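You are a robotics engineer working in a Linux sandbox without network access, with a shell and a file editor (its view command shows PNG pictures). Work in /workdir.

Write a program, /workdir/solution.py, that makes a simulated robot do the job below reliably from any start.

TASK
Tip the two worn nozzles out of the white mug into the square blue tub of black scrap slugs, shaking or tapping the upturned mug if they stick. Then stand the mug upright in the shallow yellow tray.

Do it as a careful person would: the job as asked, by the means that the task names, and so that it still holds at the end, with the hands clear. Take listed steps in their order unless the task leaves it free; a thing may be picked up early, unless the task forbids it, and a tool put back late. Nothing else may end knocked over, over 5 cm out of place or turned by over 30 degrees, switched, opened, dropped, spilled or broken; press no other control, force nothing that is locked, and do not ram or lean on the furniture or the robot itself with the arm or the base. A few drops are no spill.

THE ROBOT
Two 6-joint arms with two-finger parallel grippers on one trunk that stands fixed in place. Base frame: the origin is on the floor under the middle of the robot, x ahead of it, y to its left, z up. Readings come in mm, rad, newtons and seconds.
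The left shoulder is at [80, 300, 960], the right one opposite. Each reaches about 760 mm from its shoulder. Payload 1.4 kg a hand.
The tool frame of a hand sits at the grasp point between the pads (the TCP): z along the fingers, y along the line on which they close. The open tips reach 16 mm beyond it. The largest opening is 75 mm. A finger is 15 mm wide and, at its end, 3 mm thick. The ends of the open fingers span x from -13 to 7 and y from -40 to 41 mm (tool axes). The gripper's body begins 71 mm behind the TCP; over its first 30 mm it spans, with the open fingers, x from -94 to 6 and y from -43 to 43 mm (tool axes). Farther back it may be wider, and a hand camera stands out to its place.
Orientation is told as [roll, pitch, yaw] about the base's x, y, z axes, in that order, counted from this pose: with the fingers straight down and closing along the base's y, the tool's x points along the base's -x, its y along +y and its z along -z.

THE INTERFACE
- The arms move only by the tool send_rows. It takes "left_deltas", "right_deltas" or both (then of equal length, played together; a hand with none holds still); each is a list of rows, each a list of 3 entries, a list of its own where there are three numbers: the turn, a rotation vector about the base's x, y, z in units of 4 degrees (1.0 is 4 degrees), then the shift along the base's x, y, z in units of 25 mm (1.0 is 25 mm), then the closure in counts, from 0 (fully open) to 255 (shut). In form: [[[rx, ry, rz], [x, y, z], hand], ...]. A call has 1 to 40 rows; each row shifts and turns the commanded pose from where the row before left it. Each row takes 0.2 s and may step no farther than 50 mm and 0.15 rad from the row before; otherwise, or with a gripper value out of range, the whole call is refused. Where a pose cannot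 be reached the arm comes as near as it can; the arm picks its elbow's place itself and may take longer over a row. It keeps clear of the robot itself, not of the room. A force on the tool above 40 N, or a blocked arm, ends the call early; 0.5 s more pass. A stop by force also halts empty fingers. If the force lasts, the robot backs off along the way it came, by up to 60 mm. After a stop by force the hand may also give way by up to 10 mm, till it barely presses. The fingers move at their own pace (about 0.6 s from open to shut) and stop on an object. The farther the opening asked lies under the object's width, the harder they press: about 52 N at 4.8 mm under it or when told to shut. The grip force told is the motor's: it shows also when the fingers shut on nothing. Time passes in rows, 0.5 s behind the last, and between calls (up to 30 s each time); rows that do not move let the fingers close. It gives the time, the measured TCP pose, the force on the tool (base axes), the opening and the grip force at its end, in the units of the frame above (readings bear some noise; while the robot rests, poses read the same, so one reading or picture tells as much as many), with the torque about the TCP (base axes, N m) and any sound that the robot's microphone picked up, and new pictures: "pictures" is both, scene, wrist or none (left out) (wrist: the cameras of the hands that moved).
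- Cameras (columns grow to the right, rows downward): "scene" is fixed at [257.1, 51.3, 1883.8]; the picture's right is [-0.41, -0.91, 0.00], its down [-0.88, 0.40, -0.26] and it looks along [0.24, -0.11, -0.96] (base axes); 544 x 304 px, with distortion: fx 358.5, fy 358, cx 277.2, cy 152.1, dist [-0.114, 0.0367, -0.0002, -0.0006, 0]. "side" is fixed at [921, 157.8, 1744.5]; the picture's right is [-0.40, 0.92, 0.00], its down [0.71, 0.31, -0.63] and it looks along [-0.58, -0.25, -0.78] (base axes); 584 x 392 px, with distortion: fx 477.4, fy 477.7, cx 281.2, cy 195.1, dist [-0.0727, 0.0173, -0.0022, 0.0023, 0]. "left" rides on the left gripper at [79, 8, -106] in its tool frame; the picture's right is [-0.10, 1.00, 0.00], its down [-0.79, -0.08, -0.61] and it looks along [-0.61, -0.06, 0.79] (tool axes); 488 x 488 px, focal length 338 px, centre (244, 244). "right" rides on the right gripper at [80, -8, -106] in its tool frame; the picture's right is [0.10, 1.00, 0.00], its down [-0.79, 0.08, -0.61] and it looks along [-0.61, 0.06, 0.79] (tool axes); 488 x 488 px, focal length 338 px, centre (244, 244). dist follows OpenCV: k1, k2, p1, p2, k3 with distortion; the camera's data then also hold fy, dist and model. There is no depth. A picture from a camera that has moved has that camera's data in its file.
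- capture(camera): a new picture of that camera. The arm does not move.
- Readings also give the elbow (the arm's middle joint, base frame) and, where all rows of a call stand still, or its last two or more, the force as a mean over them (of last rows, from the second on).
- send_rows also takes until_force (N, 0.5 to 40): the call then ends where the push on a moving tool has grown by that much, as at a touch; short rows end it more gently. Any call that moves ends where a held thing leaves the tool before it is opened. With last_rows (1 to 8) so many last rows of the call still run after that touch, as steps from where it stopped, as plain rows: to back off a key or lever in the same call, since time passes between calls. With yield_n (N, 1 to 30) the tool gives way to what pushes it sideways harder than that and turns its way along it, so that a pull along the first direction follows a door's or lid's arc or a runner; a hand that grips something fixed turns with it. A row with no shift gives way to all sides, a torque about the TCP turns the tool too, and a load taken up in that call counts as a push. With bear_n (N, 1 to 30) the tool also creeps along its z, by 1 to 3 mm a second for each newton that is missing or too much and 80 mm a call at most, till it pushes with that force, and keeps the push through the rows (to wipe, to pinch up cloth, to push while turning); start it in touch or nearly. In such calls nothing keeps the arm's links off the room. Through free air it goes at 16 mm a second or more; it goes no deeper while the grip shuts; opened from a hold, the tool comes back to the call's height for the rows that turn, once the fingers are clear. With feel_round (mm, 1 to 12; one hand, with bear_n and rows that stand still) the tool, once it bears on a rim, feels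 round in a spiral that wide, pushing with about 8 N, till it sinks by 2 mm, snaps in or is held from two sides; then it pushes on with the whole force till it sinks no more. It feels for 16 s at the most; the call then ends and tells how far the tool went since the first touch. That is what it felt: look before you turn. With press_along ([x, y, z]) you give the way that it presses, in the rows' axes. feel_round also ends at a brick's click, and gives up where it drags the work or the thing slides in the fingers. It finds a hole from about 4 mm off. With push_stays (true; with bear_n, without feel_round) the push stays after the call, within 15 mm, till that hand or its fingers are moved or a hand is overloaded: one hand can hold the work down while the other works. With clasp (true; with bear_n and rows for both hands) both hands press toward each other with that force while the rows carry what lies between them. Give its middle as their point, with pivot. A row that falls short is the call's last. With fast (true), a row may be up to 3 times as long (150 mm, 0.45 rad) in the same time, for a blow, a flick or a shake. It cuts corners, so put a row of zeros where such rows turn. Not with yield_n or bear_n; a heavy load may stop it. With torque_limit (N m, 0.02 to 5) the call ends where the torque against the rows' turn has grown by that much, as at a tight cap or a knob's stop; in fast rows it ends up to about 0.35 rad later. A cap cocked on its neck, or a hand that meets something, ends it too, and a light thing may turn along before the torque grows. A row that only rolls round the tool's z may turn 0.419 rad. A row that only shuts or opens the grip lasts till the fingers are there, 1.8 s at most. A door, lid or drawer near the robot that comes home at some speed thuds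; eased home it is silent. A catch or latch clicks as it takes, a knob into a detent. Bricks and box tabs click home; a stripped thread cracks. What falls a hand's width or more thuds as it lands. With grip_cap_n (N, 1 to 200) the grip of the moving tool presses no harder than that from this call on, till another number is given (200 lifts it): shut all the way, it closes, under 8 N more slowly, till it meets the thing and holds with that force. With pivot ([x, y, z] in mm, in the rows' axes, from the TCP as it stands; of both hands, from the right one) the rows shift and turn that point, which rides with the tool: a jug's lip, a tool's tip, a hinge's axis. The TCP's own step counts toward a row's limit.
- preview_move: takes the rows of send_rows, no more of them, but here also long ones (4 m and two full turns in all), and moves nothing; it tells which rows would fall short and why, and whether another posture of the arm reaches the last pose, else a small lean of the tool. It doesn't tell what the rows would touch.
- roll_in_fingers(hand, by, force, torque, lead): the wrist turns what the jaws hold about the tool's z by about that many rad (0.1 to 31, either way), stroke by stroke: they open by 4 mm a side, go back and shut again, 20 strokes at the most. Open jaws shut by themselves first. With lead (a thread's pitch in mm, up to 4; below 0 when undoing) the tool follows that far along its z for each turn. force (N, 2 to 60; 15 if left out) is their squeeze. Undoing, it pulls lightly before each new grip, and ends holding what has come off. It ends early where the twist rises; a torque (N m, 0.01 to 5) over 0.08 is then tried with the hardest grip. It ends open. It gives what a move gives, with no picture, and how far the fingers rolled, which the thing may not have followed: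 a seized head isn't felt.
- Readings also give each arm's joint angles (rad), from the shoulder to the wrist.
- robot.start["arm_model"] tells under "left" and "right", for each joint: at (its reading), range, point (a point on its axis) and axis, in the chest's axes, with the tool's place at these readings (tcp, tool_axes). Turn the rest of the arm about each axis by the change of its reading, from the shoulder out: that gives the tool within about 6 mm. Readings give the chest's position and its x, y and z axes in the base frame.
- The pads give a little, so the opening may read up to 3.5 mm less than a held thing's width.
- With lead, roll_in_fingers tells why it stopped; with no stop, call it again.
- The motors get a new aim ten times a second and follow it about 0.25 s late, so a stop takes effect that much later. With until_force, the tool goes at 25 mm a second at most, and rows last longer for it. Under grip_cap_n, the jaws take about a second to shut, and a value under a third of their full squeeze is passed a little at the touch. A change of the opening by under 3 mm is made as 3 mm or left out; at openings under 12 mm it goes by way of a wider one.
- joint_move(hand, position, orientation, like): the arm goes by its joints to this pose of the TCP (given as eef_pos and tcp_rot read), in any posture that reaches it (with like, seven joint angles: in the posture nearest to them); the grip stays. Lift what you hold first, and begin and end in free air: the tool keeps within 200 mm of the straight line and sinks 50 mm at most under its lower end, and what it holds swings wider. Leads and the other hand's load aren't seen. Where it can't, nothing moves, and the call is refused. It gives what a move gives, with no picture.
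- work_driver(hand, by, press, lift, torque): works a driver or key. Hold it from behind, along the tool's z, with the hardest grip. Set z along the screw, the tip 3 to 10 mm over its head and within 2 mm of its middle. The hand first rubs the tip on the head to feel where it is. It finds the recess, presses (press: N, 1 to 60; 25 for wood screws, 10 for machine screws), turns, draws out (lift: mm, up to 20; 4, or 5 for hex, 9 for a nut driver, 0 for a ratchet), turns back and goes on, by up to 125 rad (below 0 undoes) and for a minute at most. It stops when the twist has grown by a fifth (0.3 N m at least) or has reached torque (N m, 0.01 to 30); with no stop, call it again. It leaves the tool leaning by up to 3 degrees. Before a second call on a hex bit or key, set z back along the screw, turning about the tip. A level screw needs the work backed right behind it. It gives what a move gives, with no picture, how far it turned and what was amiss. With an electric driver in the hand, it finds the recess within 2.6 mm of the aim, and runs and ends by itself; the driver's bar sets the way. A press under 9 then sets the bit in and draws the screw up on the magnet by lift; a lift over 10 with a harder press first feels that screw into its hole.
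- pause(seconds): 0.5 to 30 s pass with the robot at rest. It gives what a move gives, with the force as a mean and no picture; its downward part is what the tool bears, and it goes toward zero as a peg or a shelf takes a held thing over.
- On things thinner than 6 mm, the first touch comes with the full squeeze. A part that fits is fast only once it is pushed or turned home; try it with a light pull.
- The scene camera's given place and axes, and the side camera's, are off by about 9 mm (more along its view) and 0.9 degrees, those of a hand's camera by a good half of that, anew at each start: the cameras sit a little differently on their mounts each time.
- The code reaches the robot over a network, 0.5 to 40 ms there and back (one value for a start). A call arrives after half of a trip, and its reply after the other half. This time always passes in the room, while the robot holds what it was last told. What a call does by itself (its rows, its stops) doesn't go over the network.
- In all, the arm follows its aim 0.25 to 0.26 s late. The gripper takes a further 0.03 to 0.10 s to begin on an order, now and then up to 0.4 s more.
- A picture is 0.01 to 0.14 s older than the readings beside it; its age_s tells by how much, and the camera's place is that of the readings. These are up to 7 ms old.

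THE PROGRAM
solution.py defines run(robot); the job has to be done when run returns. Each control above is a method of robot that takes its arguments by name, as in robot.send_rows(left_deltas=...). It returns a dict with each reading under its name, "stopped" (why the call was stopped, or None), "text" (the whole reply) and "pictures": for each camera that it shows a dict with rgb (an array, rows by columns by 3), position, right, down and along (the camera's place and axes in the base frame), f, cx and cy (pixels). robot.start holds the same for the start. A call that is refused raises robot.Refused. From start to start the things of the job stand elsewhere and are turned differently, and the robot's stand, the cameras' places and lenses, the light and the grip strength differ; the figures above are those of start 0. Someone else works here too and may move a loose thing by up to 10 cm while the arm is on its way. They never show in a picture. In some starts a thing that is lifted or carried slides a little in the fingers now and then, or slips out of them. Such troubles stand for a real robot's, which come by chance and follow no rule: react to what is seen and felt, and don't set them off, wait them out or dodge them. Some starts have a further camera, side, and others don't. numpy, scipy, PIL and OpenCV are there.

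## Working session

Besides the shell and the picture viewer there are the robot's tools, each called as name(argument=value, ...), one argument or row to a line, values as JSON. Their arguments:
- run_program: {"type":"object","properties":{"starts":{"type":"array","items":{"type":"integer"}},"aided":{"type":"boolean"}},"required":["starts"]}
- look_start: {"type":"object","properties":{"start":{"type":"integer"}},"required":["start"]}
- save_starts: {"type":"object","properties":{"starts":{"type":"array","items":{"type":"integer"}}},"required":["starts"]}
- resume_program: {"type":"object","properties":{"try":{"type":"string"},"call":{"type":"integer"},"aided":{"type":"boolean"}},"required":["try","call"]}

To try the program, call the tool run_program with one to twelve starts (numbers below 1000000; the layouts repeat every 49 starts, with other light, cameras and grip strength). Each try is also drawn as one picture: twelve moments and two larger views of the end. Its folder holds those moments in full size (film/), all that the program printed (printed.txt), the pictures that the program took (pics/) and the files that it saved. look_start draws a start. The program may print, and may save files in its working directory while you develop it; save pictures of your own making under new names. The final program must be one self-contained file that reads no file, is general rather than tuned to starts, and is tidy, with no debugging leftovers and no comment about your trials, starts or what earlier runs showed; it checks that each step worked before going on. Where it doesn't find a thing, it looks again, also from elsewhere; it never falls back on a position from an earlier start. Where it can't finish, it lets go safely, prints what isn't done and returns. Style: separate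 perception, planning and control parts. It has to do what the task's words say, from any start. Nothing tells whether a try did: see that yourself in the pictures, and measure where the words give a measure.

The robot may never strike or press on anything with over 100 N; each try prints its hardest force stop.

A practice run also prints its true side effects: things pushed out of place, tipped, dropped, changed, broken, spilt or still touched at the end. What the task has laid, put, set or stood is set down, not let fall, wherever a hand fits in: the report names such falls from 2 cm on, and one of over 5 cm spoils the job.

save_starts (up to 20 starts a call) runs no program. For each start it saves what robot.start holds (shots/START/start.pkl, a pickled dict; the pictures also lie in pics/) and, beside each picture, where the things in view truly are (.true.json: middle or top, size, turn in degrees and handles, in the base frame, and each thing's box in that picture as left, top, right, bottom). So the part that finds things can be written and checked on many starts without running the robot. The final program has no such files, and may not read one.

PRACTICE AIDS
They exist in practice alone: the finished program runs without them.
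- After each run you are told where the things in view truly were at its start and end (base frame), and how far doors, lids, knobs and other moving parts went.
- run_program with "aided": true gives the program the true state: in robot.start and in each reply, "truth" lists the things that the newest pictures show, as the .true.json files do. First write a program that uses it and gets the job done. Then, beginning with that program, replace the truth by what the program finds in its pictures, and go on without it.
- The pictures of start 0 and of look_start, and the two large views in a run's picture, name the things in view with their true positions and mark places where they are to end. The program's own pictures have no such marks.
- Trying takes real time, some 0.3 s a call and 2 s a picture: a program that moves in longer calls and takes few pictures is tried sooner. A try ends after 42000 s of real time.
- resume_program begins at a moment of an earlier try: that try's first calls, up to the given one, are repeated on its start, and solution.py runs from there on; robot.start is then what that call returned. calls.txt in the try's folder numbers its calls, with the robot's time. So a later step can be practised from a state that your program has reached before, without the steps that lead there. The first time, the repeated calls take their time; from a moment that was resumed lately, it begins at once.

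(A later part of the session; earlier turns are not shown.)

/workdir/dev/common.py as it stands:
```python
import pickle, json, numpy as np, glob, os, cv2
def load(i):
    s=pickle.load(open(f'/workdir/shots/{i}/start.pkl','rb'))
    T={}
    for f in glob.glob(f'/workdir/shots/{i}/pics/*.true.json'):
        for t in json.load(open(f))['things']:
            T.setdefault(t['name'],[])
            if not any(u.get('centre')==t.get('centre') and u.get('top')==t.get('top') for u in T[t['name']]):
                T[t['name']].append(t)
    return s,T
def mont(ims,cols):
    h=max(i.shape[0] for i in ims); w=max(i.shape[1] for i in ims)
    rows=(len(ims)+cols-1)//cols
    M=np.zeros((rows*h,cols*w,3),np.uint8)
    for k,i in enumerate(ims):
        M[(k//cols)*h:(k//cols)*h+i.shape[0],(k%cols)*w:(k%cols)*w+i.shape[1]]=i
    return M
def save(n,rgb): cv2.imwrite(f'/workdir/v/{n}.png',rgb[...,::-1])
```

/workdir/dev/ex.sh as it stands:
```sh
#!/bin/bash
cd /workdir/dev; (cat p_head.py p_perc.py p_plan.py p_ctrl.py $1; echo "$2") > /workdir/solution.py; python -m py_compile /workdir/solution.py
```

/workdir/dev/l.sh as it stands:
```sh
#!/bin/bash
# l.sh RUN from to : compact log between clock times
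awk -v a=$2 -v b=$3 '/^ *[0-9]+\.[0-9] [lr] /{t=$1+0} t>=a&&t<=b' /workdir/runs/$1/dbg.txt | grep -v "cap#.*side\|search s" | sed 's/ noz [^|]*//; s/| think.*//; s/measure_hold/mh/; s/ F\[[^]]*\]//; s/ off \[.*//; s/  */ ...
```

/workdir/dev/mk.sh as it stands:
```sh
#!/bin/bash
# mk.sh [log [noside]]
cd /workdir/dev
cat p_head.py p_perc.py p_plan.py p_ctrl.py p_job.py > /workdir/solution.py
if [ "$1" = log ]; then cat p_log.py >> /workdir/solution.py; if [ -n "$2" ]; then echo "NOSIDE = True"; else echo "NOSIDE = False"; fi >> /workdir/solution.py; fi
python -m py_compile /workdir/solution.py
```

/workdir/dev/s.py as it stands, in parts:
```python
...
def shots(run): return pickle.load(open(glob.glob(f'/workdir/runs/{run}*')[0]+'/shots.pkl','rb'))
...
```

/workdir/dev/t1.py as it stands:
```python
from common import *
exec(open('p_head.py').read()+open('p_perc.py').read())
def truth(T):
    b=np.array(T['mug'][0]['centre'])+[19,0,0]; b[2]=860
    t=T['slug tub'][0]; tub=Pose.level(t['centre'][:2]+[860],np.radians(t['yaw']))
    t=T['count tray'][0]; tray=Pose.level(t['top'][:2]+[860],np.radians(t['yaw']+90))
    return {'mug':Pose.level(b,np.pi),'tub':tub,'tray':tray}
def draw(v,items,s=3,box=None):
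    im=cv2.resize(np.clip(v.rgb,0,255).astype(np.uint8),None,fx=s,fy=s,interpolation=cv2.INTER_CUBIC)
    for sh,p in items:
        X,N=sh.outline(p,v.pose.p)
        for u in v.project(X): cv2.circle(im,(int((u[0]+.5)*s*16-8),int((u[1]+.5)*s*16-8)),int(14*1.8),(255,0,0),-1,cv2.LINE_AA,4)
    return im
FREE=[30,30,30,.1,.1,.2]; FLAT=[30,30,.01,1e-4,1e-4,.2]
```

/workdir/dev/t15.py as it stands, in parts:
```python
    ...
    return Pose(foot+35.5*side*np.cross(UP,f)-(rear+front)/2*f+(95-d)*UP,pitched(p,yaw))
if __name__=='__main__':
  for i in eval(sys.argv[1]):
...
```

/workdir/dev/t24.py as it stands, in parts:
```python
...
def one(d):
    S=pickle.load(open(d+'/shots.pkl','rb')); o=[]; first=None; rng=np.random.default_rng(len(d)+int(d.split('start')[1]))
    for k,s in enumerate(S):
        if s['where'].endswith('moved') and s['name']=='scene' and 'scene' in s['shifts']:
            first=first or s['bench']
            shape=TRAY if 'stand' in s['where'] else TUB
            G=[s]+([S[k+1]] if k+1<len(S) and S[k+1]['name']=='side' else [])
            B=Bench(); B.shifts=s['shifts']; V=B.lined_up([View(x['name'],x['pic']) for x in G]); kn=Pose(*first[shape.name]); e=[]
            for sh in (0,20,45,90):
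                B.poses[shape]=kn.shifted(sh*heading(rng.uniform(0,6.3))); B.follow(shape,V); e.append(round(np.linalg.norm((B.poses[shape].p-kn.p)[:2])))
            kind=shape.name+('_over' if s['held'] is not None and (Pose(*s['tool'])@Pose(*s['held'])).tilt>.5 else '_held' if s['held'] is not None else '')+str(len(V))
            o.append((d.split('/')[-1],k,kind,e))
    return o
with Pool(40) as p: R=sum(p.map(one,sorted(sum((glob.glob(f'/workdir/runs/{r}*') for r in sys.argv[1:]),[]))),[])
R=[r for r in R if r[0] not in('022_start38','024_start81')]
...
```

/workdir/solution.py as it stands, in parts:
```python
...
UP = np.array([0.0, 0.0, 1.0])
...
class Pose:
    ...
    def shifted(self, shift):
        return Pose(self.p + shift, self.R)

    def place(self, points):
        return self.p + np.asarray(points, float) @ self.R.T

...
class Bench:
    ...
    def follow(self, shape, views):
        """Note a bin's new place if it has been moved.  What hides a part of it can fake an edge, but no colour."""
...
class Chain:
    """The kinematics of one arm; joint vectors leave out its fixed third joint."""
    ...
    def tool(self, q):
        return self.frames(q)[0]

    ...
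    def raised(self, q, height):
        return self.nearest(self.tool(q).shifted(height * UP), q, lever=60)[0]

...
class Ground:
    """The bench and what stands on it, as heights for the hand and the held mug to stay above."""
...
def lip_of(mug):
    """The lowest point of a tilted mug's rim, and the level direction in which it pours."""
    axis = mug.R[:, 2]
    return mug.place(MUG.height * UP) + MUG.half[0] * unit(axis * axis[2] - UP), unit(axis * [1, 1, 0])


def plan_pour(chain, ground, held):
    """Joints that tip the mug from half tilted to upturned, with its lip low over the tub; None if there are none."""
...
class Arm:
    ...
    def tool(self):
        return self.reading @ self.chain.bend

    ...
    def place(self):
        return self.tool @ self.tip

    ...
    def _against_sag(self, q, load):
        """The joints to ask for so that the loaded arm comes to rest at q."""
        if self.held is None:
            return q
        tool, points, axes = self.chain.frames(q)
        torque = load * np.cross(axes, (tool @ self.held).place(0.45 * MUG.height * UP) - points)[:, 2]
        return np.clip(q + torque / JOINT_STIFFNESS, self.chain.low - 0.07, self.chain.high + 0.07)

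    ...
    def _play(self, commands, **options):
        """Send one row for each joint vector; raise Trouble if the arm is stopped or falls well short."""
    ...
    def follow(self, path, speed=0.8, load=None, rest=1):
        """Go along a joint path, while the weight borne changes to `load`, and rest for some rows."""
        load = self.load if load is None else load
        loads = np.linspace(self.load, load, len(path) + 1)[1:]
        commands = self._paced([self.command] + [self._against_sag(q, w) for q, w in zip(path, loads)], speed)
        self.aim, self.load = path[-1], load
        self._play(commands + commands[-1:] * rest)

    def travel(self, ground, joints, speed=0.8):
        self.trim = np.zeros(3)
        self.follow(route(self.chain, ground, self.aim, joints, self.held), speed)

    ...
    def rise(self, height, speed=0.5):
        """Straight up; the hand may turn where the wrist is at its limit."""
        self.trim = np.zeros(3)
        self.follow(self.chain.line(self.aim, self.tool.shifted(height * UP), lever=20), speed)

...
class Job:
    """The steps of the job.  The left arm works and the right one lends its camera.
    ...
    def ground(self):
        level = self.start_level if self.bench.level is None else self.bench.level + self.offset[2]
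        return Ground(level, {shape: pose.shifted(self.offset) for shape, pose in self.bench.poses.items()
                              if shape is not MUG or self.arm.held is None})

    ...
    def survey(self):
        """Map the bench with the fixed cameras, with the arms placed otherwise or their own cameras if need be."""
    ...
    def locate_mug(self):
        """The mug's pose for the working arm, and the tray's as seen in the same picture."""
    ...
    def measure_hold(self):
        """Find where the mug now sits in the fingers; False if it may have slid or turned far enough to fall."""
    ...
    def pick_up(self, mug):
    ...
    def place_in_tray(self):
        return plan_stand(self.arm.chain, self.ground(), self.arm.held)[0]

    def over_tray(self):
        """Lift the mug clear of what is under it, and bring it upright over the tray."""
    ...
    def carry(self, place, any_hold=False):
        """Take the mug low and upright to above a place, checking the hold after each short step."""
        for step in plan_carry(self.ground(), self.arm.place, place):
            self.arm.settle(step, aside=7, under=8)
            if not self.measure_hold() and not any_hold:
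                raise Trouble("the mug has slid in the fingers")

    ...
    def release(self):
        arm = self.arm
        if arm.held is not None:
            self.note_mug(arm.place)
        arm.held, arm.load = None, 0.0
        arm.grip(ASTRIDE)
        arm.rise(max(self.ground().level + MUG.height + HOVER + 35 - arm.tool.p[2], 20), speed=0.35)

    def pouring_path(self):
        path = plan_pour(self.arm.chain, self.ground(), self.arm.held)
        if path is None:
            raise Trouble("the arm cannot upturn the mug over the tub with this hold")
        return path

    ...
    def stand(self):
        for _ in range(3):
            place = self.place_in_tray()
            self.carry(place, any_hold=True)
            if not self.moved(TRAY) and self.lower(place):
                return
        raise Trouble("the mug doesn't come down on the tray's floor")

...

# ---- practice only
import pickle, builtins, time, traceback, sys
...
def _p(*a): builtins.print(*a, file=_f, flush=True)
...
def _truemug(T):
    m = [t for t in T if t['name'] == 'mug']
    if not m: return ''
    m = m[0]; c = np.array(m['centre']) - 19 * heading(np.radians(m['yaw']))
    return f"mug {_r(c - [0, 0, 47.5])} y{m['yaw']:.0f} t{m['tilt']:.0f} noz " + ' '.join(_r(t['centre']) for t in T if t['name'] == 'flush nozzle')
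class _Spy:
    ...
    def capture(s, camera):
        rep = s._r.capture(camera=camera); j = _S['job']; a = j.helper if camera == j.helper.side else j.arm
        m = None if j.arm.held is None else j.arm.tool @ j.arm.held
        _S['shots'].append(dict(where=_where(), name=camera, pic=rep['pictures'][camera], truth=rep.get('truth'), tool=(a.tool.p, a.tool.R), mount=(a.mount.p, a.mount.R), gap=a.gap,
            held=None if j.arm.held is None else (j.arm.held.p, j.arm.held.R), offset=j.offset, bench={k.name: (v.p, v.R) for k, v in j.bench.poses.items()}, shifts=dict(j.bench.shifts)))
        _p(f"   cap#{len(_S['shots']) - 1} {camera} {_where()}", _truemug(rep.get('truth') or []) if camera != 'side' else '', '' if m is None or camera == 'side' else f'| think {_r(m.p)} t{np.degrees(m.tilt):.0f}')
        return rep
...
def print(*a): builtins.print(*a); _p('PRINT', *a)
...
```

View /workdir/runs/026_start108/film.png

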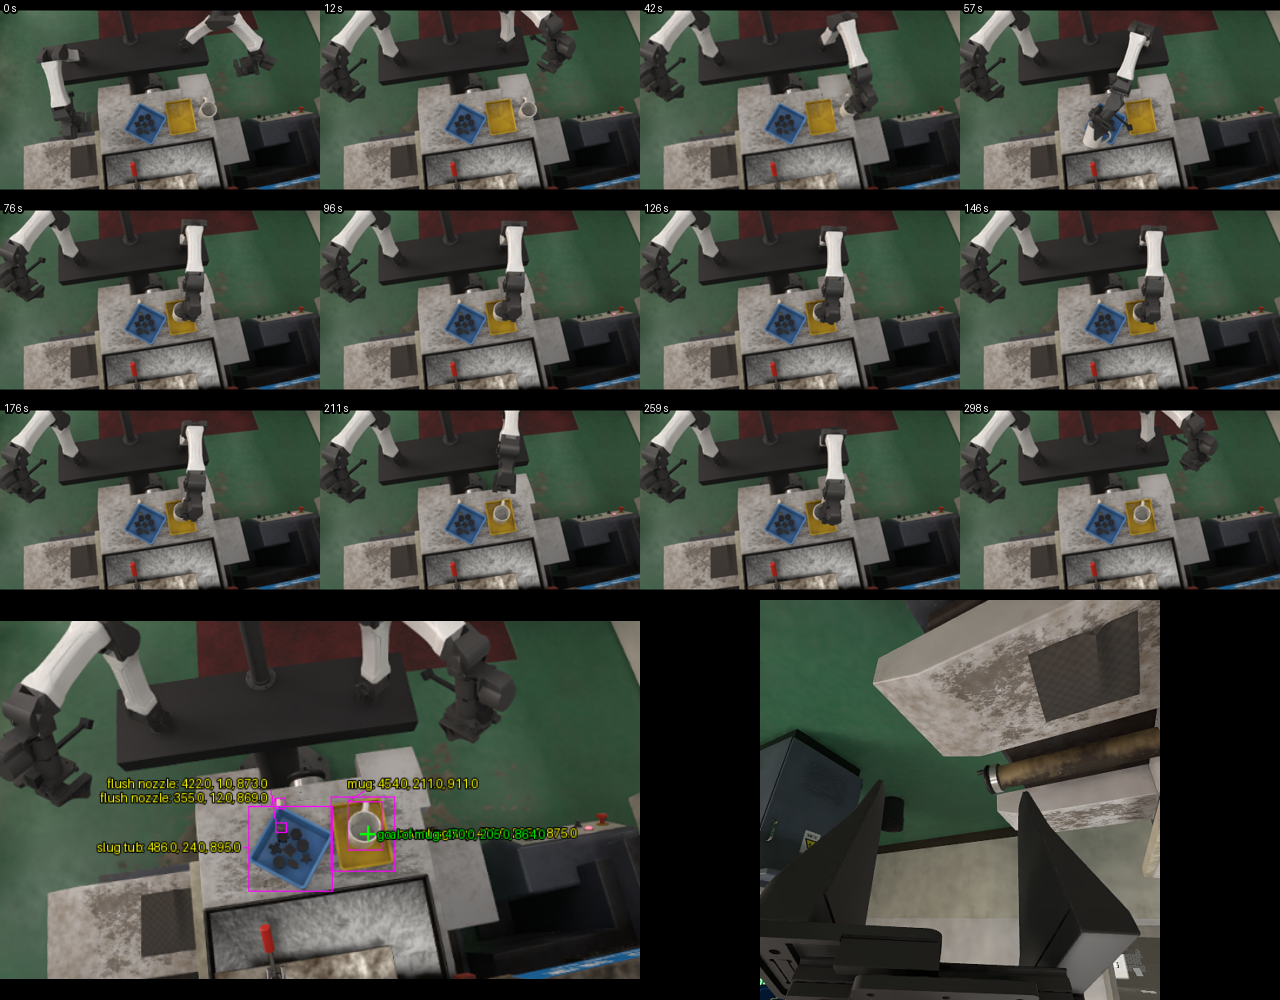

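```bash
cd /workdir/dev; cat t20.py; ls ../runs | tr '\n' ' ' | cut -c1-1500; ls ../runs/026_start108; ls ../runs/026_start108/film; grep -n "plan_pour" ../runs/026_start108/dbg.txt ../runs/026_start110/dbg.txt | head -20
```

```text
exec(open('t1.py').read()+open('p_plan.py').read())
import sys
from multiprocessing import Pool
def one(i):
    s,T=load(i); G=truth(T); g=Ground(860.,{TUB:G['tub'],TRAY:G['tray']}); o=f"{i:2d} mug{G['mug'].p[:2].round()} tray{G['tray'].p[:2].round()} tub{G['tub'].p[:2].round()} "
    for side in('left','right'):
        ch=Chain(s,side)
        try:
            h=plan_pinch(ch,g,G['mug'],side=='left'); o+=f" {side} P{np.degrees(-np.arcsin(h.R[2,2])):.0f}"
        except Trouble as e: o+=f' {side} --'
        o+=str([int(np.linalg.norm((G[k].p-ch.points[0])[:2])) for k in('mug','tray','tub')])
    return o
with Pool(20) as p: print('\n'.join(p.map(one,range(40))))
003_start0 004_start0 005_start1 005_start2 006_start10 006_start15 006_start24 006_start3 006_start33 006_start4 006_start6 006_start8 007_start33 008_start1 008_start33 009_start19 009_start33 009_start8 010_start1 011_start0 012_start1 012_start2 012_start3 012_start33 013_start0 013_start3 014_start0 014_start33 015_start0 015_start33 016_start1 016_start10 017_start1 018_start0 018_start1 018_start10 019_start0 019_start10 019_start3 020_start0 020_start10 020_start3 021_start0 021_start1 021_start10 021_start3 022_start11 022_start12 022_start13 022_start14 022_start16 022_start2 022_start33 022_start38 022_start5 022_start7 022_start8 022_start9 023_start17 023_start24 023_start25 023_start28 023_start29 023_start30 023_start33 023_start34 023_start36 023_start38 023_start39 023_start6 024_start53 024_start64 024_start67 024_start68 024_start69 024_start70 024_start71 024_start72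 024_start75 024_start76 024_start80 024_start81 025_start100 025_start101 025_start72 025_start81 025_start84 025_start86 025_start98 025_start99 026_start102 026_start103 026_start104 026_start105 026_start106 026_start107 026_start108 026_start109 026_start110 026_start111 
calls.txt
dbg.txt
film
film.png
pics
printed.txt
shots.pkl
solution.py
00_0s.png
01_12s.png
02_42s.png
03_57s.png
04_76s.png
05_96s.png
06_126s.png
07_146s.png
08_176s.png
09_211s.png
10_259s.png
11_298s.png
../runs/026_start108/dbg.txt:56:      plan_pour [28,25,92,-8,62,-54] [27,27,127,-83,50,-113]
../runs/026_start108/dbg.txt:63:      plan_pour [28,25,91,-5,63,-57] [27,28,128,-83,50,-113]
../runs/026_start108/dbg.txt:94:      plan_pour [29,24,90,-1,68,-59] [29,26,129,-83,58,-113]
../runs/026_start108/dbg.txt:101:      plan_pour [29,24,90,-1,67,-59] [29,26,129,-83,57,-113]
../runs/026_start108/dbg.txt:134:      plan_pour [31,26,88,2,71,-65] [32,24,130,-83,66,-113]
../runs/026_start108/dbg.txt:141:      plan_pour [31,25,88,2,71,-64] [31,23,131,-83,66,-113]
../runs/026_start108/dbg.txt:211:      plan_pour [27,25,92,-9,60,-54] [26,28,126,-83,47,-113]
../runs/026_start108/dbg.txt:218:      plan_pour [28,25,91,-5,64,-56] [28,26,127,-83,54,-113]
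../runs/026_start110/dbg.txt:54:      plan_pour [39,39,71,-3,70,-52] [40,45,101,-83,45,-113]
../runs/026_start110/dbg.txt:61:      plan_pour [40,37,72,-2,76,-53] [43,42,108,-83,61,-112]
../runs/026_start110/dbg.txt:92:      plan_pour [39,40,70,1,78,-59] [42,41,106,-83,56,-113]
../runs/026_start110/dbg.txt:99:      plan_pour [39,40,70,1,78,-59] [41,41,106,-83,55,-113]
../runs/026_start110/dbg.txt:132:      plan_pour [39,40,69,1,78,-59] [42,41,106,-83,55,-113]
../runs/026_start110/dbg.txt:139:      plan_pour [40,35,73,0,73,-55] [39,42,107,-83,47,-113]
../runs/026_start110/dbg.txt:247:      plan_pour [40,40,68,0,75,-53] [41,44,101,-83,53,-113]
```

```bash
cd /workdir/dev; cat t1.py | head -30; cat > t25.py <<'EOF'
import sys,glob,pickle,importlib.util,numpy as np,re
from multiprocessing import Pool
np.set_printoptions(linewidth=200,suppress=True)
def one(d):
    src=open(d+'/solution.py').read().split('# ---- practice only')[0]; import types
    M=types.ModuleType('m'); sys.modules['m']=M; exec(src,M.__dict__)
    S=pickle.load(open(d+'/shots.pkl','rb'))
    st=pickle.load(open('/workdir/shots/0/start.pkl','rb'))
    k=[i for i,s in enumerate(S) if s['where'].startswith('pour')]
    c=[i for i,s in enumerate(S) if s['where'].startswith('count')]
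    if not c: return d+' none'
    k=[i for i in k if i<c[0] and S[i]['where']=='pour>moved'][-1]; s=S[k]
    things={sh:M.Pose(*s['bench'][sh.name]).shifted(s['offset']) for sh in (M.TUB,M.TRAY)}
    g=M.Ground(things[M.TUB].p[2],things); ch=M.Chain(st,'left'); held=M.Pose(*s['held'])
    path=M.plan_pour(ch,g,held); o=d.split('/')[-1].replace('_start','_')
    if path is None: return o+' nopath'
    tub=things[M.TUB]
    for q in path:
        m=ch.tool(q)@held; t=np.degrees(m.tilt)
        if abs(t-100)<2.5 or abs(t-110)<2.5:
            lip,way=M.lip_of(m); o+=f" |t{t:.0f} h{lip[2]-g.level-70:3.0f} al{(lip-tub.p)@way:3.0f} dir{np.degrees(np.arctan2(way[1],way[0]))%360:.0f}"
    o+=f" last{t:.0f}"
    side=np.cross([0,0,1],way); N={}
    for i in c[:4]:
        T=S[i]['truth'] or []; tb=[t for t in T if t['name']=='slug tub']; n=[t for t in T if t['name']=='flush nozzle']
        if tb and len(n)>len(N): N=[np.array(t['centre'])-tb[0]['centre'] for t in n]
    o+=' noz '+' '.join(f"({v@way:.0f},{v@side:.0f})" for v in N)
    e=re.findall(r'POUR err (\[.*?\])',open(d+'/dbg.txt').read())
    if len(e)>1: v=np.array(eval(e[1])); o+=f" err({v@way:.0f},{v@side:.0f},{v[2]})"
    return o
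if __name__=='__main__':
    with Pool(20) as p: print('\n'.join(p.map(one,sorted(sum((glob.glob(f'/workdir/runs/{r}*') for r in sys.argv[1:]),[])))))
EOF
OMP_NUM_THREADS=1 python t25.py 023 024 025 026
```

```text
from common import *
exec(open('p_head.py').read()+open('p_perc.py').read())
def truth(T):
    b=np.array(T['mug'][0]['centre'])+[19,0,0]; b[2]=860
    t=T['slug tub'][0]; tub=Pose.level(t['centre'][:2]+[860],np.radians(t['yaw']))
    t=T['count tray'][0]; tray=Pose.level(t['top'][:2]+[860],np.radians(t['yaw']+90))
    return {'mug':Pose.level(b,np.pi),'tub':tub,'tray':tray}
def draw(v,items,s=3,box=None):
    im=cv2.resize(np.clip(v.rgb,0,255).astype(np.uint8),None,fx=s,fy=s,interpolation=cv2.INTER_CUBIC)
    for sh,p in items:
        X,N=sh.outline(p,v.pose.p)
        for u in v.project(X): cv2.circle(im,(int((u[0]+.5)*s*16-8),int((u[1]+.5)*s*16-8)),int(14*1.8),(255,0,0),-1,cv2.LINE_AA,4)
    return im
FREE=[30,30,30,.1,.1,.2]; FLAT=[30,30,.01,1e-4,1e-4,.2]
023_17 |t100 h 30 al-23 dir132 |t110 h 46 al-24 dir130 last130 noz (-20,70) (83,6)
023_24 |t100 h 30 al-22 dir128 |t110 h 46 al-24 dir125 last130 noz (63,4) (66,24)
023_25 |t100 h 30 al-22 dir132 |t110 h 43 al-24 dir128 last135 noz (-53,9) (-82,-7)
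023_28 |t100 h 30 al-23 dir130 |t110 h 51 al-24 dir128 last130 noz (35,54) (-10,-15)
023_29 |t100 h 30 al-23 dir132 |t110 h 42 al-24 dir129 last135 noz (1,-52) (76,12)
023_30 |t100 h 29 al-22 dir135 |t110 h 40 al-23 dir131 last135 noz (41,41) (-19,-10)
023_33 |t100 h 29 al-21 dir135 |t110 h 44 al-24 dir131 last135 noz (-81,-2) (-7,-76)
023_34 |t100 h 30 al-21 dir130 |t110 h 43 al-24 dir127 last135 noz (-54,57) (52,43)
023_36 |t100 h 29 al-23 dir137 |t110 h 44 al-24 dir135 last130 noz (19,71) (79,-4)
023_38 |t100 h 29 al-20 dir148 |t110 h 40 al-23 dir144 last130 noz (57,19) (47,-48)
023_39 |t100 h 30 al-22 dir129 |t110 h 44 al-24 dir126 last135 noz (77,-15) (67,7)
023_6 |t100 h 30 al-23 dir127 |t110 h 43 al-24 dir124 last135 noz (71,22) (13,61)
024_53 |t100 h 38 al-24 dir130 |t110 h 59 al-25 dir127 last115 noz (56,-47) (29,78)
024_64 |t100 h 29 al-23 dir127 |t110 h 46 al-24 dir124 last130 noz (15,-60) (-20,-79)
024_67 |t100 h 30 al-24 dir127 |t110 h 47 al-24 dir125 last125 noz (79,26) (58,22)
024_68 |t100 h 29 al-24 dir132 |t110 h 46 al-24 dir130 last125 noz (80,14) (21,-70)
024_69 |t100 h 29 al-24 dir133 |t110 h 47 al-24 dir131 last125 noz (-20,-14) (18,-13)
024_70 |t100 h 29 al-23 dir135 |t110 h 48 al-24 dir132 last130 noz (8,63) (-42,-43)
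024_71 |t100 h 29 al-24 dir122 |t110 h 50 al-24 dir120 last125 noz (-31,-3) (70,42)
024_72 |t100 h 30 al-22 dir132 |t110 h 47 al-24 dir130 last130 noz (82,21) (11,-22)
024_75 |t100 h 30 al-23 dir133 |t110 h 47 al-24 dir131 last130 noz (3,23) (35,73)
024_76 |t100 h 30 al-24 dir131 |t110 h 51 al-24 dir129 last120 noz (73,-8) (16,-15)
024_80 |t100 h 30 al-24 dir136 |t110 h 46 al-24 dir133 last125 noz (47,-14) (84,28)
/workdir/runs/024_start81 none
025_100 |t100 h 30 al-22 dir137 |t110 h 42 al-24 dir134 last135 noz (60,-59) (34,54) err(32,-27,-8)
025_101 |t100 h 30 al-23 dir123 |t110 h 48 al-24 dir121 last130 noz (9,78) (65,-15) err(-1,-11,-10)
025_72 |t100 h 29 al-23 dir131 |t110 h 50 al-24 dir129 last130 noz (76,12) (-27,74) err(-15,-4,-22)
025_81 |t100 h 29 al-23 dir132 |t110 h 45 al-24 dir130 last130 noz (75,-16) (51,-39) err(-2,1,-10)
025_84 |t100 h 29 al-23 dir134 |t110 h 45 al-24 dir131 last130 noz (-18,71) (47,-37) err(0,-6,-13)
025_86 |t100 h 30 al-23 dir134 |t110 h 44 al-24 dir132 last130 noz (69,30) (-25,82) err(-9,-8,-12)
025_98 |t100 h 29 al-23 dir134 |t110 h 46 al-24 dir132 last130 noz (53,-26) (88,-11) err(6,-3,-10)
025_99 |t100 h 29 al-24 dir128 |t110 h 47 al-24 dir126 last125 noz (55,-28) (57,39) err(2,-4,-12)
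026_102 |t100 h 36 al-24 dir132 |t110 h 57 al-24 dir130 last120 noz (34,73) (71,-41) err(1,-6,4)
026_103 |t100 h 36 al-23 dir143 |t110 h 49 al-24 dir141 last130 noz (-5,-26) (66,2) err(21,3,3)
026_104 |t100 h 36 al-23 dir132 |t110 h 47 al-24 dir130 last135 noz (67,25) (52,-31) err(6,1,-8)
026_105 |t100 h 35 al-23 dir128 |t110 h 52 al-24 dir126 last130 noz (39,-45) (77,6) err(-16,-6,-11)
026_106 |t100 h 36 al-24 dir129 |t110 h 53 al-24 dir127 last125 noz (29,2) (79,3) err(27,12,18)
026_107 |t100 h 35 al-24 dir129 |t110 h 54 al-24 dir127 last120 noz (65,28) (24,-52) err(-3,-3,-8)
026_108 |t100 h 40 al-24 dir139 |t110 h 61 al-25 dir137 last115 noz (88,98) (31,60) err(11,12,-10)
026_109 |t100 h 35 al-23 dir137 |t110 h 51 al-24 dir135 last130 noz (-13,-61) (70,-6) err(-2,-1,-10)
026_110 |t100 h 36 al-24 dir137 |t110 h 54 al-24 dir135 last120 noz (23,73) (158,-52) err(8,-1,-9)
026_111 |t100 h 36 al-24 dir133 |t110 h 53 al-24 dir130 last120 noz (69,-5) (61,-27) err(24,13,4)
```

```bash
cd /workdir/dev; python - <<'EOF'
import pickle
for r in ('026_start108','026_start110'):
    S=pickle.load(open(f'/workdir/runs/{r}/shots.pkl','rb'))
    c=[i for i,s in enumerate(S) if s['where'].startswith('count')]
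    for i in (0,c[2]):
        print(r,i,S[i]['name'],[t for t in S[i]['truth'] if 'nozzle' in t['name'] or t['name'] in('slug tub','spline slug')])
EOF
sed -n 25,45p ../runs/026_start110/calls.txt | cut -c1-200; ./l.sh 026_start110 40 70
```

```text
026_start108 0 scene [{'name': 'slug tub', 'centre': [486.0, 24.0, 895.0], 'size': [150.0, 150.0, 70.0], 'yaw': -36.0, 'tilt': 0, 'foot_top_z': [860.0, 930.0]}, {'name': 'flush nozzle', 'centre': [485.0, 340.0, 877.0], 'size': [28.0, 28.0, 20.0], 'yaw': -90.0, 'tilt': 0, 'foot_top_z': [867.0, 887.0]}, {'name': 'flush nozzle', 'centre': [455.0, 340.0, 877.0], 'size': [28.0, 28.0, 20.0], 'yaw': -90.0, 'tilt': 0, 'foot_top_z': [867.0, 887.0]}]
026_start108 24 right [{'name': 'slug tub', 'centre': [486.0, 24.0, 895.0], 'size': [150.0, 150.0, 70.0], 'yaw': -36.0, 'tilt': 0, 'foot_top_z': [860.0, 930.0]}, {'name': 'flush nozzle', 'centre': [355.0, 12.0, 869.0], 'size': [28.0, 28.0, 20.0], 'yaw': -24.0, 'tilt': 126, 'foot_top_z': [847.0, 891.0]}, {'name': 'flush nozzle', 'centre': [422.0, 1.0, 873.0], 'size': [28.0, 28.0, 20.0], 'yaw': 96.0, 'tilt': 126, 'foot_top_z': [851.0, 895.0]}, {'name': 'spline slug', 'centre': [448.0, 6.0, 885.0], 'size': [32.0, 32.0, 14.0], 'yaw': 24.0, 'tilt': 0, 'foot_top_z': [878.0, 892.0]}]
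026_start110 0 scene [{'name': 'slug tub', 'centre': [467.0, -128.0, 895.0], 'size': [150.0, 150.0, 70.0], 'yaw': -118.0, 'tilt': 0, 'foot_top_z': [860.0, 930.0]}, {'name': 'flush nozzle', 'centre': [535.0, 269.0, 877.0], 'size': [28.0, 28.0, 20.0], 'yaw': -90.0, 'tilt': 0, 'foot_top_z': [867.0, 887.0]}, {'name': 'flush nozzle', 'centre': [505.0, 269.0, 877.0], 'size': [28.0, 28.0, 20.0], 'yaw': -90.0, 'tilt': 0, 'foot_top_z': [867.0, 887.0]}, {'name': 'spline slug', 'centre': [444.0, -92.0, 885.0], 'size': [32.0, 32.0, 14.0], 'yaw': -57.0, 'tilt': 0, 'foot_top_z': [878.0, 892.0]}]
026_start110 24 right [{'name': 'slug tub', 'centre': [467.0, -128.0, 895.0], 'size': [150.0, 150.0, 70.0], 'yaw': -118.0, 'tilt': 0, 'foot_top_z': [860.0, 930.0]}, {'name': 'flush nozzle', 'centre': [399.0, -163.0, 873.0], 'size': [28.0, 28.0, 20.0], 'yaw': 30.0, 'tilt': 125, 'foot_top_z': [853.0, 893.0]}, {'name': 'flush nozzle', 'centre': [392.0, 20.0, 864.0], 'size': [28.0, 28.0, 20.0], 'yaw': -170.0, 'tilt': 126, 'foot_top_z': [844.0, 884.0]}, {'name': 'spline slug', 'centre': [444.0, -93.0, 885.0], 'size': [32.0, 32.0, 14.0], 'yaw': -57.0, 'tilt': 0, 'foot_top_z': [878.0, 892.0]}]
25 39.1 s send_rows
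26 39.2 s capture
27 41.2 s send_rows
28 41.2 s capture
29 43.3 s send_rows
30 43.3 s capture
31 45.4 s send_rows
32 45.4 s capture
33 45.7 s capture
34 45.8 s capture
35 51.9 s send_rows
36 51.9 s capture
37 52.2 s capture
38 52.2 s capture
39 60.3 s send_rows
40 65.7 s send_rows
41 65.7 s capture
42 71.4 s send_rows
43 71.4 s capture
44 71.7 s capture
45 71.7 s capture
 41.2 l pour>carry n6 at[529,262,978] e[0,1,0][-0,-1,0] g7.7 
 cap#12 left pour>carry>mh mug [525,229,910] y176 t1
 find_held depth 28 moved [2,-0,-5] rot [2,-1,-1] sup0.83 mer0.88 at [526,227,911] t1
 43.3 l pour>carry n6 at[531,219,977] e[-0,2,-1][-0,-1,1] g7.7 
 cap#13 left pour>carry>mh mug [524,187,910] y170 t1
 find_held depth 28 moved [2,-1,-4] rot [2,-1,0] sup0.77 mer0.82 at [525,185,911] t1
 45.4 l pour>carry n6 at[534,173,977] e[0,1,-0][-0,-1,0] g7.7 
 cap#14 left pour>carry>mh mug [523,142,910] y164 t1
 find_held depth 28 moved [2,-1,-4] rot [2,-1,0] sup0.87 mer0.90 at [524,140,911] t1
 cap#15 scene pour>moved mug [523,142,910] y164 t1
 plan_pour [39,39,71,-3,70,-52] [40,45,101,-83,45,-113]
 51.9 l pour n24 at[557,-134,1064] e[1,4,15][-1,-1,1] g6.6 
 POUR err [-6,5,-9] tilt 55 56 gap 52 tub [467,-128]
 cap#17 left pour>mh mug [546,-155,962] y75 t55
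 find_held depth 21 moved [1,0,-12] rot [3,-4,-1] sup0.83 mer0.81 at [580,-181,1000] t57
 cap#18 scene pour>moved mug [546,-155,962] y75 t55
 plan_pour [40,37,72,-2,76,-53] [43,42,108,-83,61,-112]
 60.3 l pour n34 at[459,-130,1084] e[1,2,4][-0,1,0] g6.3 ['heard: thud']
 POUR err [-5,6,-9] tilt 116 120 gap 41 tub [467,-128]
 65.7 l pour n24 at[551,-129,1079] e[-3,-1,12][-1,-2,-1] g6.0 
 POUR err [-10,2,-8] tilt 56 57 gap 63 tub [467,-128]
 cap#20 left pour>mh mug [540,-158,976] y73 t56
 find_held depth 16 moved [0,1,-17] rot [5,-8,-1] sup0.90 mer0.91 at [576,-180,1014] t58
 plan_stand [517,139,865] room 22 True
```

```bash
cd /workdir/dev; cat ex.sh; cat > e7.py <<'EOF'

def _noz(rep, j):
    T = rep.get('truth') or []; tb = [t for t in T if t['name'] == 'slug tub']
    if not tb: return []
    way = lip_of(j.arm.place)[1]; side = np.cross(UP, way)
    return [(round(v @ way), round(v @ side), round(v[2] - 35), t['tilt']) for t in T if t['name'] == 'flush nozzle' for v in [np.array(t['centre']) - tb[0]['centre']]]
def _do(j):
    for arm in (j.arm, j.helper): arm.rise(120)
    j.survey(); mug, tray = j.locate_mug(); j.pick_up(mug); arm = j.arm
    j.carry(j.place_in_tray())
    arm.travel(j.ground(), j.pouring_path()[0], speed=0.6); j.measure_hold()
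    path = j.pouring_path(); arm.follow(path[:7], speed=0.45)
    fine = np.concatenate([np.linspace(a, b, 3)[1:] for a, b in zip(path[6:], path[7:])])
    R = j.robot._r; last = None
    for q in fine:
        arm.aim = q; arm._play([arm._against_sag(q, arm.load)])
        prev = None
        for k in range(40):
            rep = R.capture(camera='side' if 'side' in j.cameras else 'scene'); n = _noz(rep, j)
            lip, way = lip_of(arm.place)
            _p('NOZ', f"tilt {np.degrees(arm.place.tilt):.1f} h{lip[2] - j.ground().level - 70:.0f}", rep.get('clock'), n)
            if prev is not None and len(prev) == len(n) and (not n or np.abs(np.array(n) - prev)[:, :3].max() <= 1): break
            prev = n
            time.sleep(0.02)
        if len(n) == 2 and max(v[2] for v in n) < -20: break
    arm.follow([arm.chain.raised(q, 15) for q in path[:9][::-1]], speed=0.6)
    j.over_tray(); j.stand(); j.release()
Job.do = _do
EOF
./mk.sh log; cat e7.py >> ../solution.py
```

```text
#!/bin/bash
cd /workdir/dev; (cat p_head.py p_perc.py p_plan.py p_ctrl.py $1; echo "$2") > /workdir/solution.py; python -m py_compile /workdir/solution.py
```

run_program(
  starts=[102,107,111],
  aided=true,
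)

```text
start 102: the program ran to its end; ended at 84 s after 92 calls; force stops 0; side effects: none; picture: runs/027_start102/film.png
truly, at the start (base frame, mm): mug middle [452.0, 344.0, 907.0], turned 180.0 degrees; slug tub middle [453.0, -59.0, 895.0], turned 148.0 degrees; flush nozzle middle [485.0, 344.0, 877.0], turned -90.0 degrees; flush nozzle middle [455.0, 344.0, 877.0], turned -90.0 degrees; count tray top [470.0, 209.0, 864.0], turned -90.0 degrees; star slug middle [433.0, -94.0, 871.0], turned -35.0 degrees; round slug middle [466.0, -87.0, 871.0], turned -107.0 degrees; oval slug middle [420.0, -59.0, 871.0], turned 55.0 degrees; hexagon slug middle [497.0, -71.0, 871.0], turned -37.0 degrees; square slug middle [455.0, -52.0, 871.0], turned -49.0 degrees; spline slug middle [490.0, -38.0, 885.0], turned -151.0 degrees; round slug middle [427.0, -24.0, 871.0], turned 83.0 degrees; shop rag middle [600.0, -360.0, 687.0], its own corners [[513.0, -281.0, 686.0], [512.0, -441.0, 686.0], [689.0, -449.0, 686.0], [688.0, -272.0, 686.0]], 99% lying open; cross slug middle [463.0, -16.0, 871.0], turned 61.0 degrees; wire cutter three length handwheel middle [277.0, 90.0, 787.0], turned to 0.0 degrees (shut 0.0, open 360.0); wire cutter three wire speed switch middle [503.0, 793.0, 599.0], turned to 60.0 degrees (shut 0.0, open 60.0)
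truly, at the end (base frame, mm): mug middle [457.0, 222.0, 911.0], turned 162.0 degrees; slug tub middle [453.0, -59.0, 895.0], turned 148.0 degrees; flush nozzle middle [462.0, -45.0, 888.0], turned -56.0 degrees; flush nozzle middle [457.0, 13.0, 873.0], turned 134.0 degrees; count tray top [470.0, 209.0, 864.0], turned -90.0 degrees; counting tray middle [470.0, 209.0, 875.0], turned -90.0 degrees; cross slug middle [463.0, -16.0, 871.0], turned 61.0 degrees; round slug middle [427.0, -24.0, 871.0], turned 83.0 degrees; spline slug middle [490.0, -38.0, 885.0], turned -151.0 degrees; square slug middle [455.0, -52.0, 871.0], turned -49.0 degrees; oval slug middle [420.0, -59.0, 871.0], turned 55.0 degrees; hexagon slug middle [497.0, -71.0, 871.0], turned -37.0 degrees; wire cutter three length handwheel middle [277.0, 90.0, 787.0], turned to 0.0 degrees (shut 0.0, open 360.0); wire cutter three toggle clamp middle [716.0, -40.0, 1092.0], turned to -0.0 degrees (shut 0.0, open 72.0); round slug middle [466.0, -87.0, 871.0], turned -107.0 degrees; star slug middle [433.0, -94.0, 871.0], turned -35.0 degrees
truly, parts that move: wire cutter three length handwheel turns from 0 (shut) to 360 (open) degrees: 0 at the start, 0 to 0 on the way, 0 at the end; wire cutter three wire speed switch turns from 0 (shut) to 60 (open) degrees: 60 at the start, 60 to 60 on the way, 60 at the end; wire cutter three toggle clamp turns from 0 (shut) to 72 (open) degrees: -0 at the start, -0 to -0 on the way, -0 at the end; wire cutter three clamp arm turns from 0 (shut) to 72 (open) degrees: 1 at the start, 1 to 1 on the way, 1 at the end; wire cutter three clamp pad slides from 0 (shut) to 2 (open) mm: -0 at the start, -0 to -0 on the way, -0 at the end
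Not done: 0 of the 2 nozzles seen in the tub.
Not done: the mug is not seen standing in the tray.

start 107: the program ran to its end; ended at 45 s after 30 calls; force stops 0; side effects: none; picture: runs/027_start107/film.png
truly, at the start (base frame, mm): mug middle [452.0, 207.0, 907.0], turned 180.0 degrees; slug tub middle [446.0, -99.0, 895.0], turned 4.0 degrees; flush nozzle middle [485.0, 207.0, 877.0], turned -90.0 degrees; flush nozzle middle [455.0, 207.0, 877.0], turned -90.0 degrees; count tray top [470.0, 72.0, 864.0], turned -90.0 degrees; spline slug middle [429.0, -138.0, 885.0], turned 65.0 degrees; cross slug middle [463.0, -140.0, 871.0], turned -83.0 degrees; hexagon slug middle [403.0, -115.0, 871.0], turned 179.0 degrees; square slug middle [448.0, -106.0, 871.0], turned 168.0 degrees; round slug middle [488.0, -112.0, 871.0], turned -61.0 degrees; round slug middle [420.0, -84.0, 871.0], turned 109.0 degrees; oval slug middle [473.0, -80.0, 871.0], turned -89.0 degrees; star slug middle [442.0, -59.0, 871.0], turned -179.0 degrees; wire cutter three length handwheel middle [277.0, 40.0, 787.0], turned to 0.0 degrees (shut 0.0, open 360.0); counting tray middle [470.0, 72.0, 875.0], turned -90.0 degrees; shop rag middle [600.0, -410.0, 687.0], its own corners [[513.0, -331.0, 686.0], [512.0, -491.0, 686.0], [689.0, -499.0, 686.0], [688.0, -322.0, 686.0]], 99% lying open
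truly, at the end (base frame, mm): mug middle [465.0, 205.0, 907.0], turned -160.0 degrees; slug tub middle [446.0, -99.0, 895.0], turned 4.0 degrees; flush nozzle middle [498.0, 211.0, 877.0], turned -50.0 degrees; flush nozzle middle [468.0, 198.0, 877.0], turned -73.0 degrees; count tray top [470.0, 72.0, 864.0], turned -90.0 degrees; spline slug middle [429.0, -138.0, 885.0], turned 65.0 degrees; hexagon slug middle [403.0, -115.0, 871.0], turned 179.0 degrees; cross slug middle [463.0, -140.0, 871.0], turned -83.0 degrees; square slug middle [448.0, -106.0, 871.0], turned 168.0 degrees; round slug middle [420.0, -84.0, 871.0], turned 109.0 degrees; round slug middle [488.0, -112.0, 871.0], turned -61.0 degrees; oval slug middle [473.0, -80.0, 871.0], turned -89.0 degrees
truly, parts that move: wire cutter three length handwheel turns from 0 (shut) to 360 (open) degrees: 0 at the start, 0 to 0 on the way, 0 at the end; wire cutter three toggle clamp turns from 0 (shut) to 72 (open) degrees: -0 at the start, -0 to -0 on the way, -0 at the end
That didn't work: the mug has slid in the fingers
Not done: 0 of the 2 nozzles seen in the tub.
Not done: the mug is not seen standing in the tray.

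start 111: the program ran to its end; ended at 84 s after 107 calls; force stops 0; side effects: none; picture: runs/027_start111/film.png
truly, at the start (base frame, mm): mug middle [502.0, 277.0, 907.0], turned 180.0 degrees; slug tub middle [489.0, -44.0, 895.0], turned -3.0 degrees; flush nozzle middle [505.0, 277.0, 877.0], turned -90.0 degrees; count tray top [543.0, 144.0, 864.0], turned -96.0 degrees; spline slug middle [467.0, -80.0, 885.0], turned 58.0 degrees; cross slug middle [501.0, -87.0, 871.0], turned -90.0 degrees; hexagon slug middle [445.0, -55.0, 871.0], turned 172.0 degrees; square slug middle [490.0, -51.0, 871.0], turned 160.0 degrees; round slug middle [529.0, -62.0, 871.0], turned -68.0 degrees; wire cutter three length handwheel middle [327.0, 40.0, 787.0], turned to 0.0 degrees (shut 0.0, open 360.0); round slug middle [465.0, -26.0, 871.0], turned 102.0 degrees; counting tray middle [543.0, 144.0, 875.0], turned -96.0 degrees; oval slug middle [518.0, -28.0, 871.0], turned -96.0 degrees; shop rag middle [650.0, -410.0, 687.0], its own corners [[563.0, -331.0, 686.0], [562.0, -491.0, 686.0], [739.0, -499.0, 686.0], [738.0, -322.0, 686.0]], 99% lying open
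truly, at the end (base frame, mm): mug middle [529.0, 153.0, 911.0], turned 166.0 degrees; slug tub middle [489.0, -44.0, 895.0], turned -3.0 degrees; count tray top [543.0, 144.0, 864.0], turned -96.0 degrees; counting tray middle [543.0, 144.0, 875.0], turned -96.0 degrees; wire cutter three toggle clamp middle [766.0, -90.0, 1092.0], turned to -0.0 degrees (shut 0.0, open 72.0); wire cutter three length handwheel middle [327.0, 40.0, 787.0], turned to 0.0 degrees (shut 0.0, open 360.0); wire cutter three clamp arm middle [838.0, -90.0, 1077.0], turned to 1.0 degrees (shut 0.0, open 72.0); wire cutter three clamp pad middle [862.0, -90.0, 1105.0], slid to -0.0 (shut 0.0, open 2.0)
truly, parts that move: wire cutter three length handwheel turns from 0 (shut) to 360 (open) degrees: 0 at the start, 0 to 0 on the way, 0 at the end; wire cutter three toggle clamp turns from 0 (shut) to 72 (open) degrees: -0 at the start, -0 to -0 on the way, -0 at the end; wire cutter three clamp arm turns from 0 (shut) to 72 (open) degrees: 1 at the start, 1 to 1 on the way, 1 at the end; wire cutter three clamp pad slides from 0 (shut) to 2 (open) mm: -0 at the start, -0 to -0 on the way, -0 at the end
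Not done: 0 of the 2 nozzles seen in the tub.
Not done: the mug is not seen standing in the tray.
```

```bash
cd /workdir/dev; for s in 102 111; do echo $s; grep NOZ ../runs/027_start$s/dbg.txt | cut -c5- | sed 's/tilt //; s/, /,/g' | awk '{k=$4 $5; if(k!=p) print; p=k}'; done
```

```text
102
87.2 h32 None []
111.3 h63 None [(4,-16,-42,99)]
121.5 h84 None [(5,-16,-42,99)]
111
88.7 h49 None [(-81,-15,88,104)]
90.9 h46 None [(-78,-15,89,107)]
93.7 h45 None [(-77,-16,92,110)]
96.1 h45 None [(-64,-15,85,152)]
96.1 h45 None [(-56,-9,80,173)]
96.1 h45 None [(-45,2,73,148)]
96.1 h45 None [(-33,9,68,114)]
96.1 h45 None [(-17,13,65,123)]
96.1 h45 None [(0,13,59,86)]
96.1 h45 None [(12,12,45,57)]
96.1 h45 None [(31,12,2,25)]
96.1 h45 None [(43,19,-31,20)]
96.1 h45 None [(50,31,-31,100)]
96.1 h45 None [(44,37,-33,16)]
96.1 h45 None [(48,40,-27,51)]
96.1 h45 None [(48,37,-36,67)]
96.1 h45 None [(53,31,-39,59)]
96.1 h45 None [(56,22,-49,42)]
96.1 h45 None [(58,17,-49,39)]
96.1 h45 None [(59,15,-50,34)]
96.1 h45 None [(75,-9,-40,120),(61,14,-50,32)]
96.1 h45 None [(76,-4,-55,158),(61,14,-50,32)]
96.1 h45 None [(60,17,-50,31)]
96.1 h45 None [(59,17,-52,19)]
96.1 h45 None [(58,17,-56,0)]
98.8 h49 None [(58,18,-56,0)]
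103.9 h52 None [(57,19,-56,0)]
109.1 h60 None [(57,20,-56,0)]
111.7 h66 None [(57,21,-56,0)]
116.3 h74 None [(56,22,-56,0)]
```

```bash
cd /workdir/dev; cat > t26.py <<'EOF'
import sys,glob,pickle,numpy as np,cv2
ims=[]
for d in sorted(sum((glob.glob(f'/workdir/runs/{r}*') for r in sys.argv[2:]),[])):
    S=pickle.load(open(d+'/shots.pkl','rb'))
    k=[i for i,s in enumerate(S) if s['where']==sys.argv[1] and s['name']=='left']
    if k: ims.append(cv2.putText(cv2.resize(S[k[0]]['pic']['rgb'],(320,320),interpolation=cv2.INTER_AREA),d[-8:],(3,14),0,.5,(255,0,0),1))
ims=ims[:12]; ims+=[np.zeros_like(ims[0])]*(-len(ims)%4)
cv2.imwrite('/workdir/v/m.png',np.vstack([np.hstack(ims[i:i+4]) for i in range(0,len(ims),4)])[...,::-1])
EOF
python t26.py 'pour>measure_hold' 026_start10[2-9]
```

```text
(no output)
```

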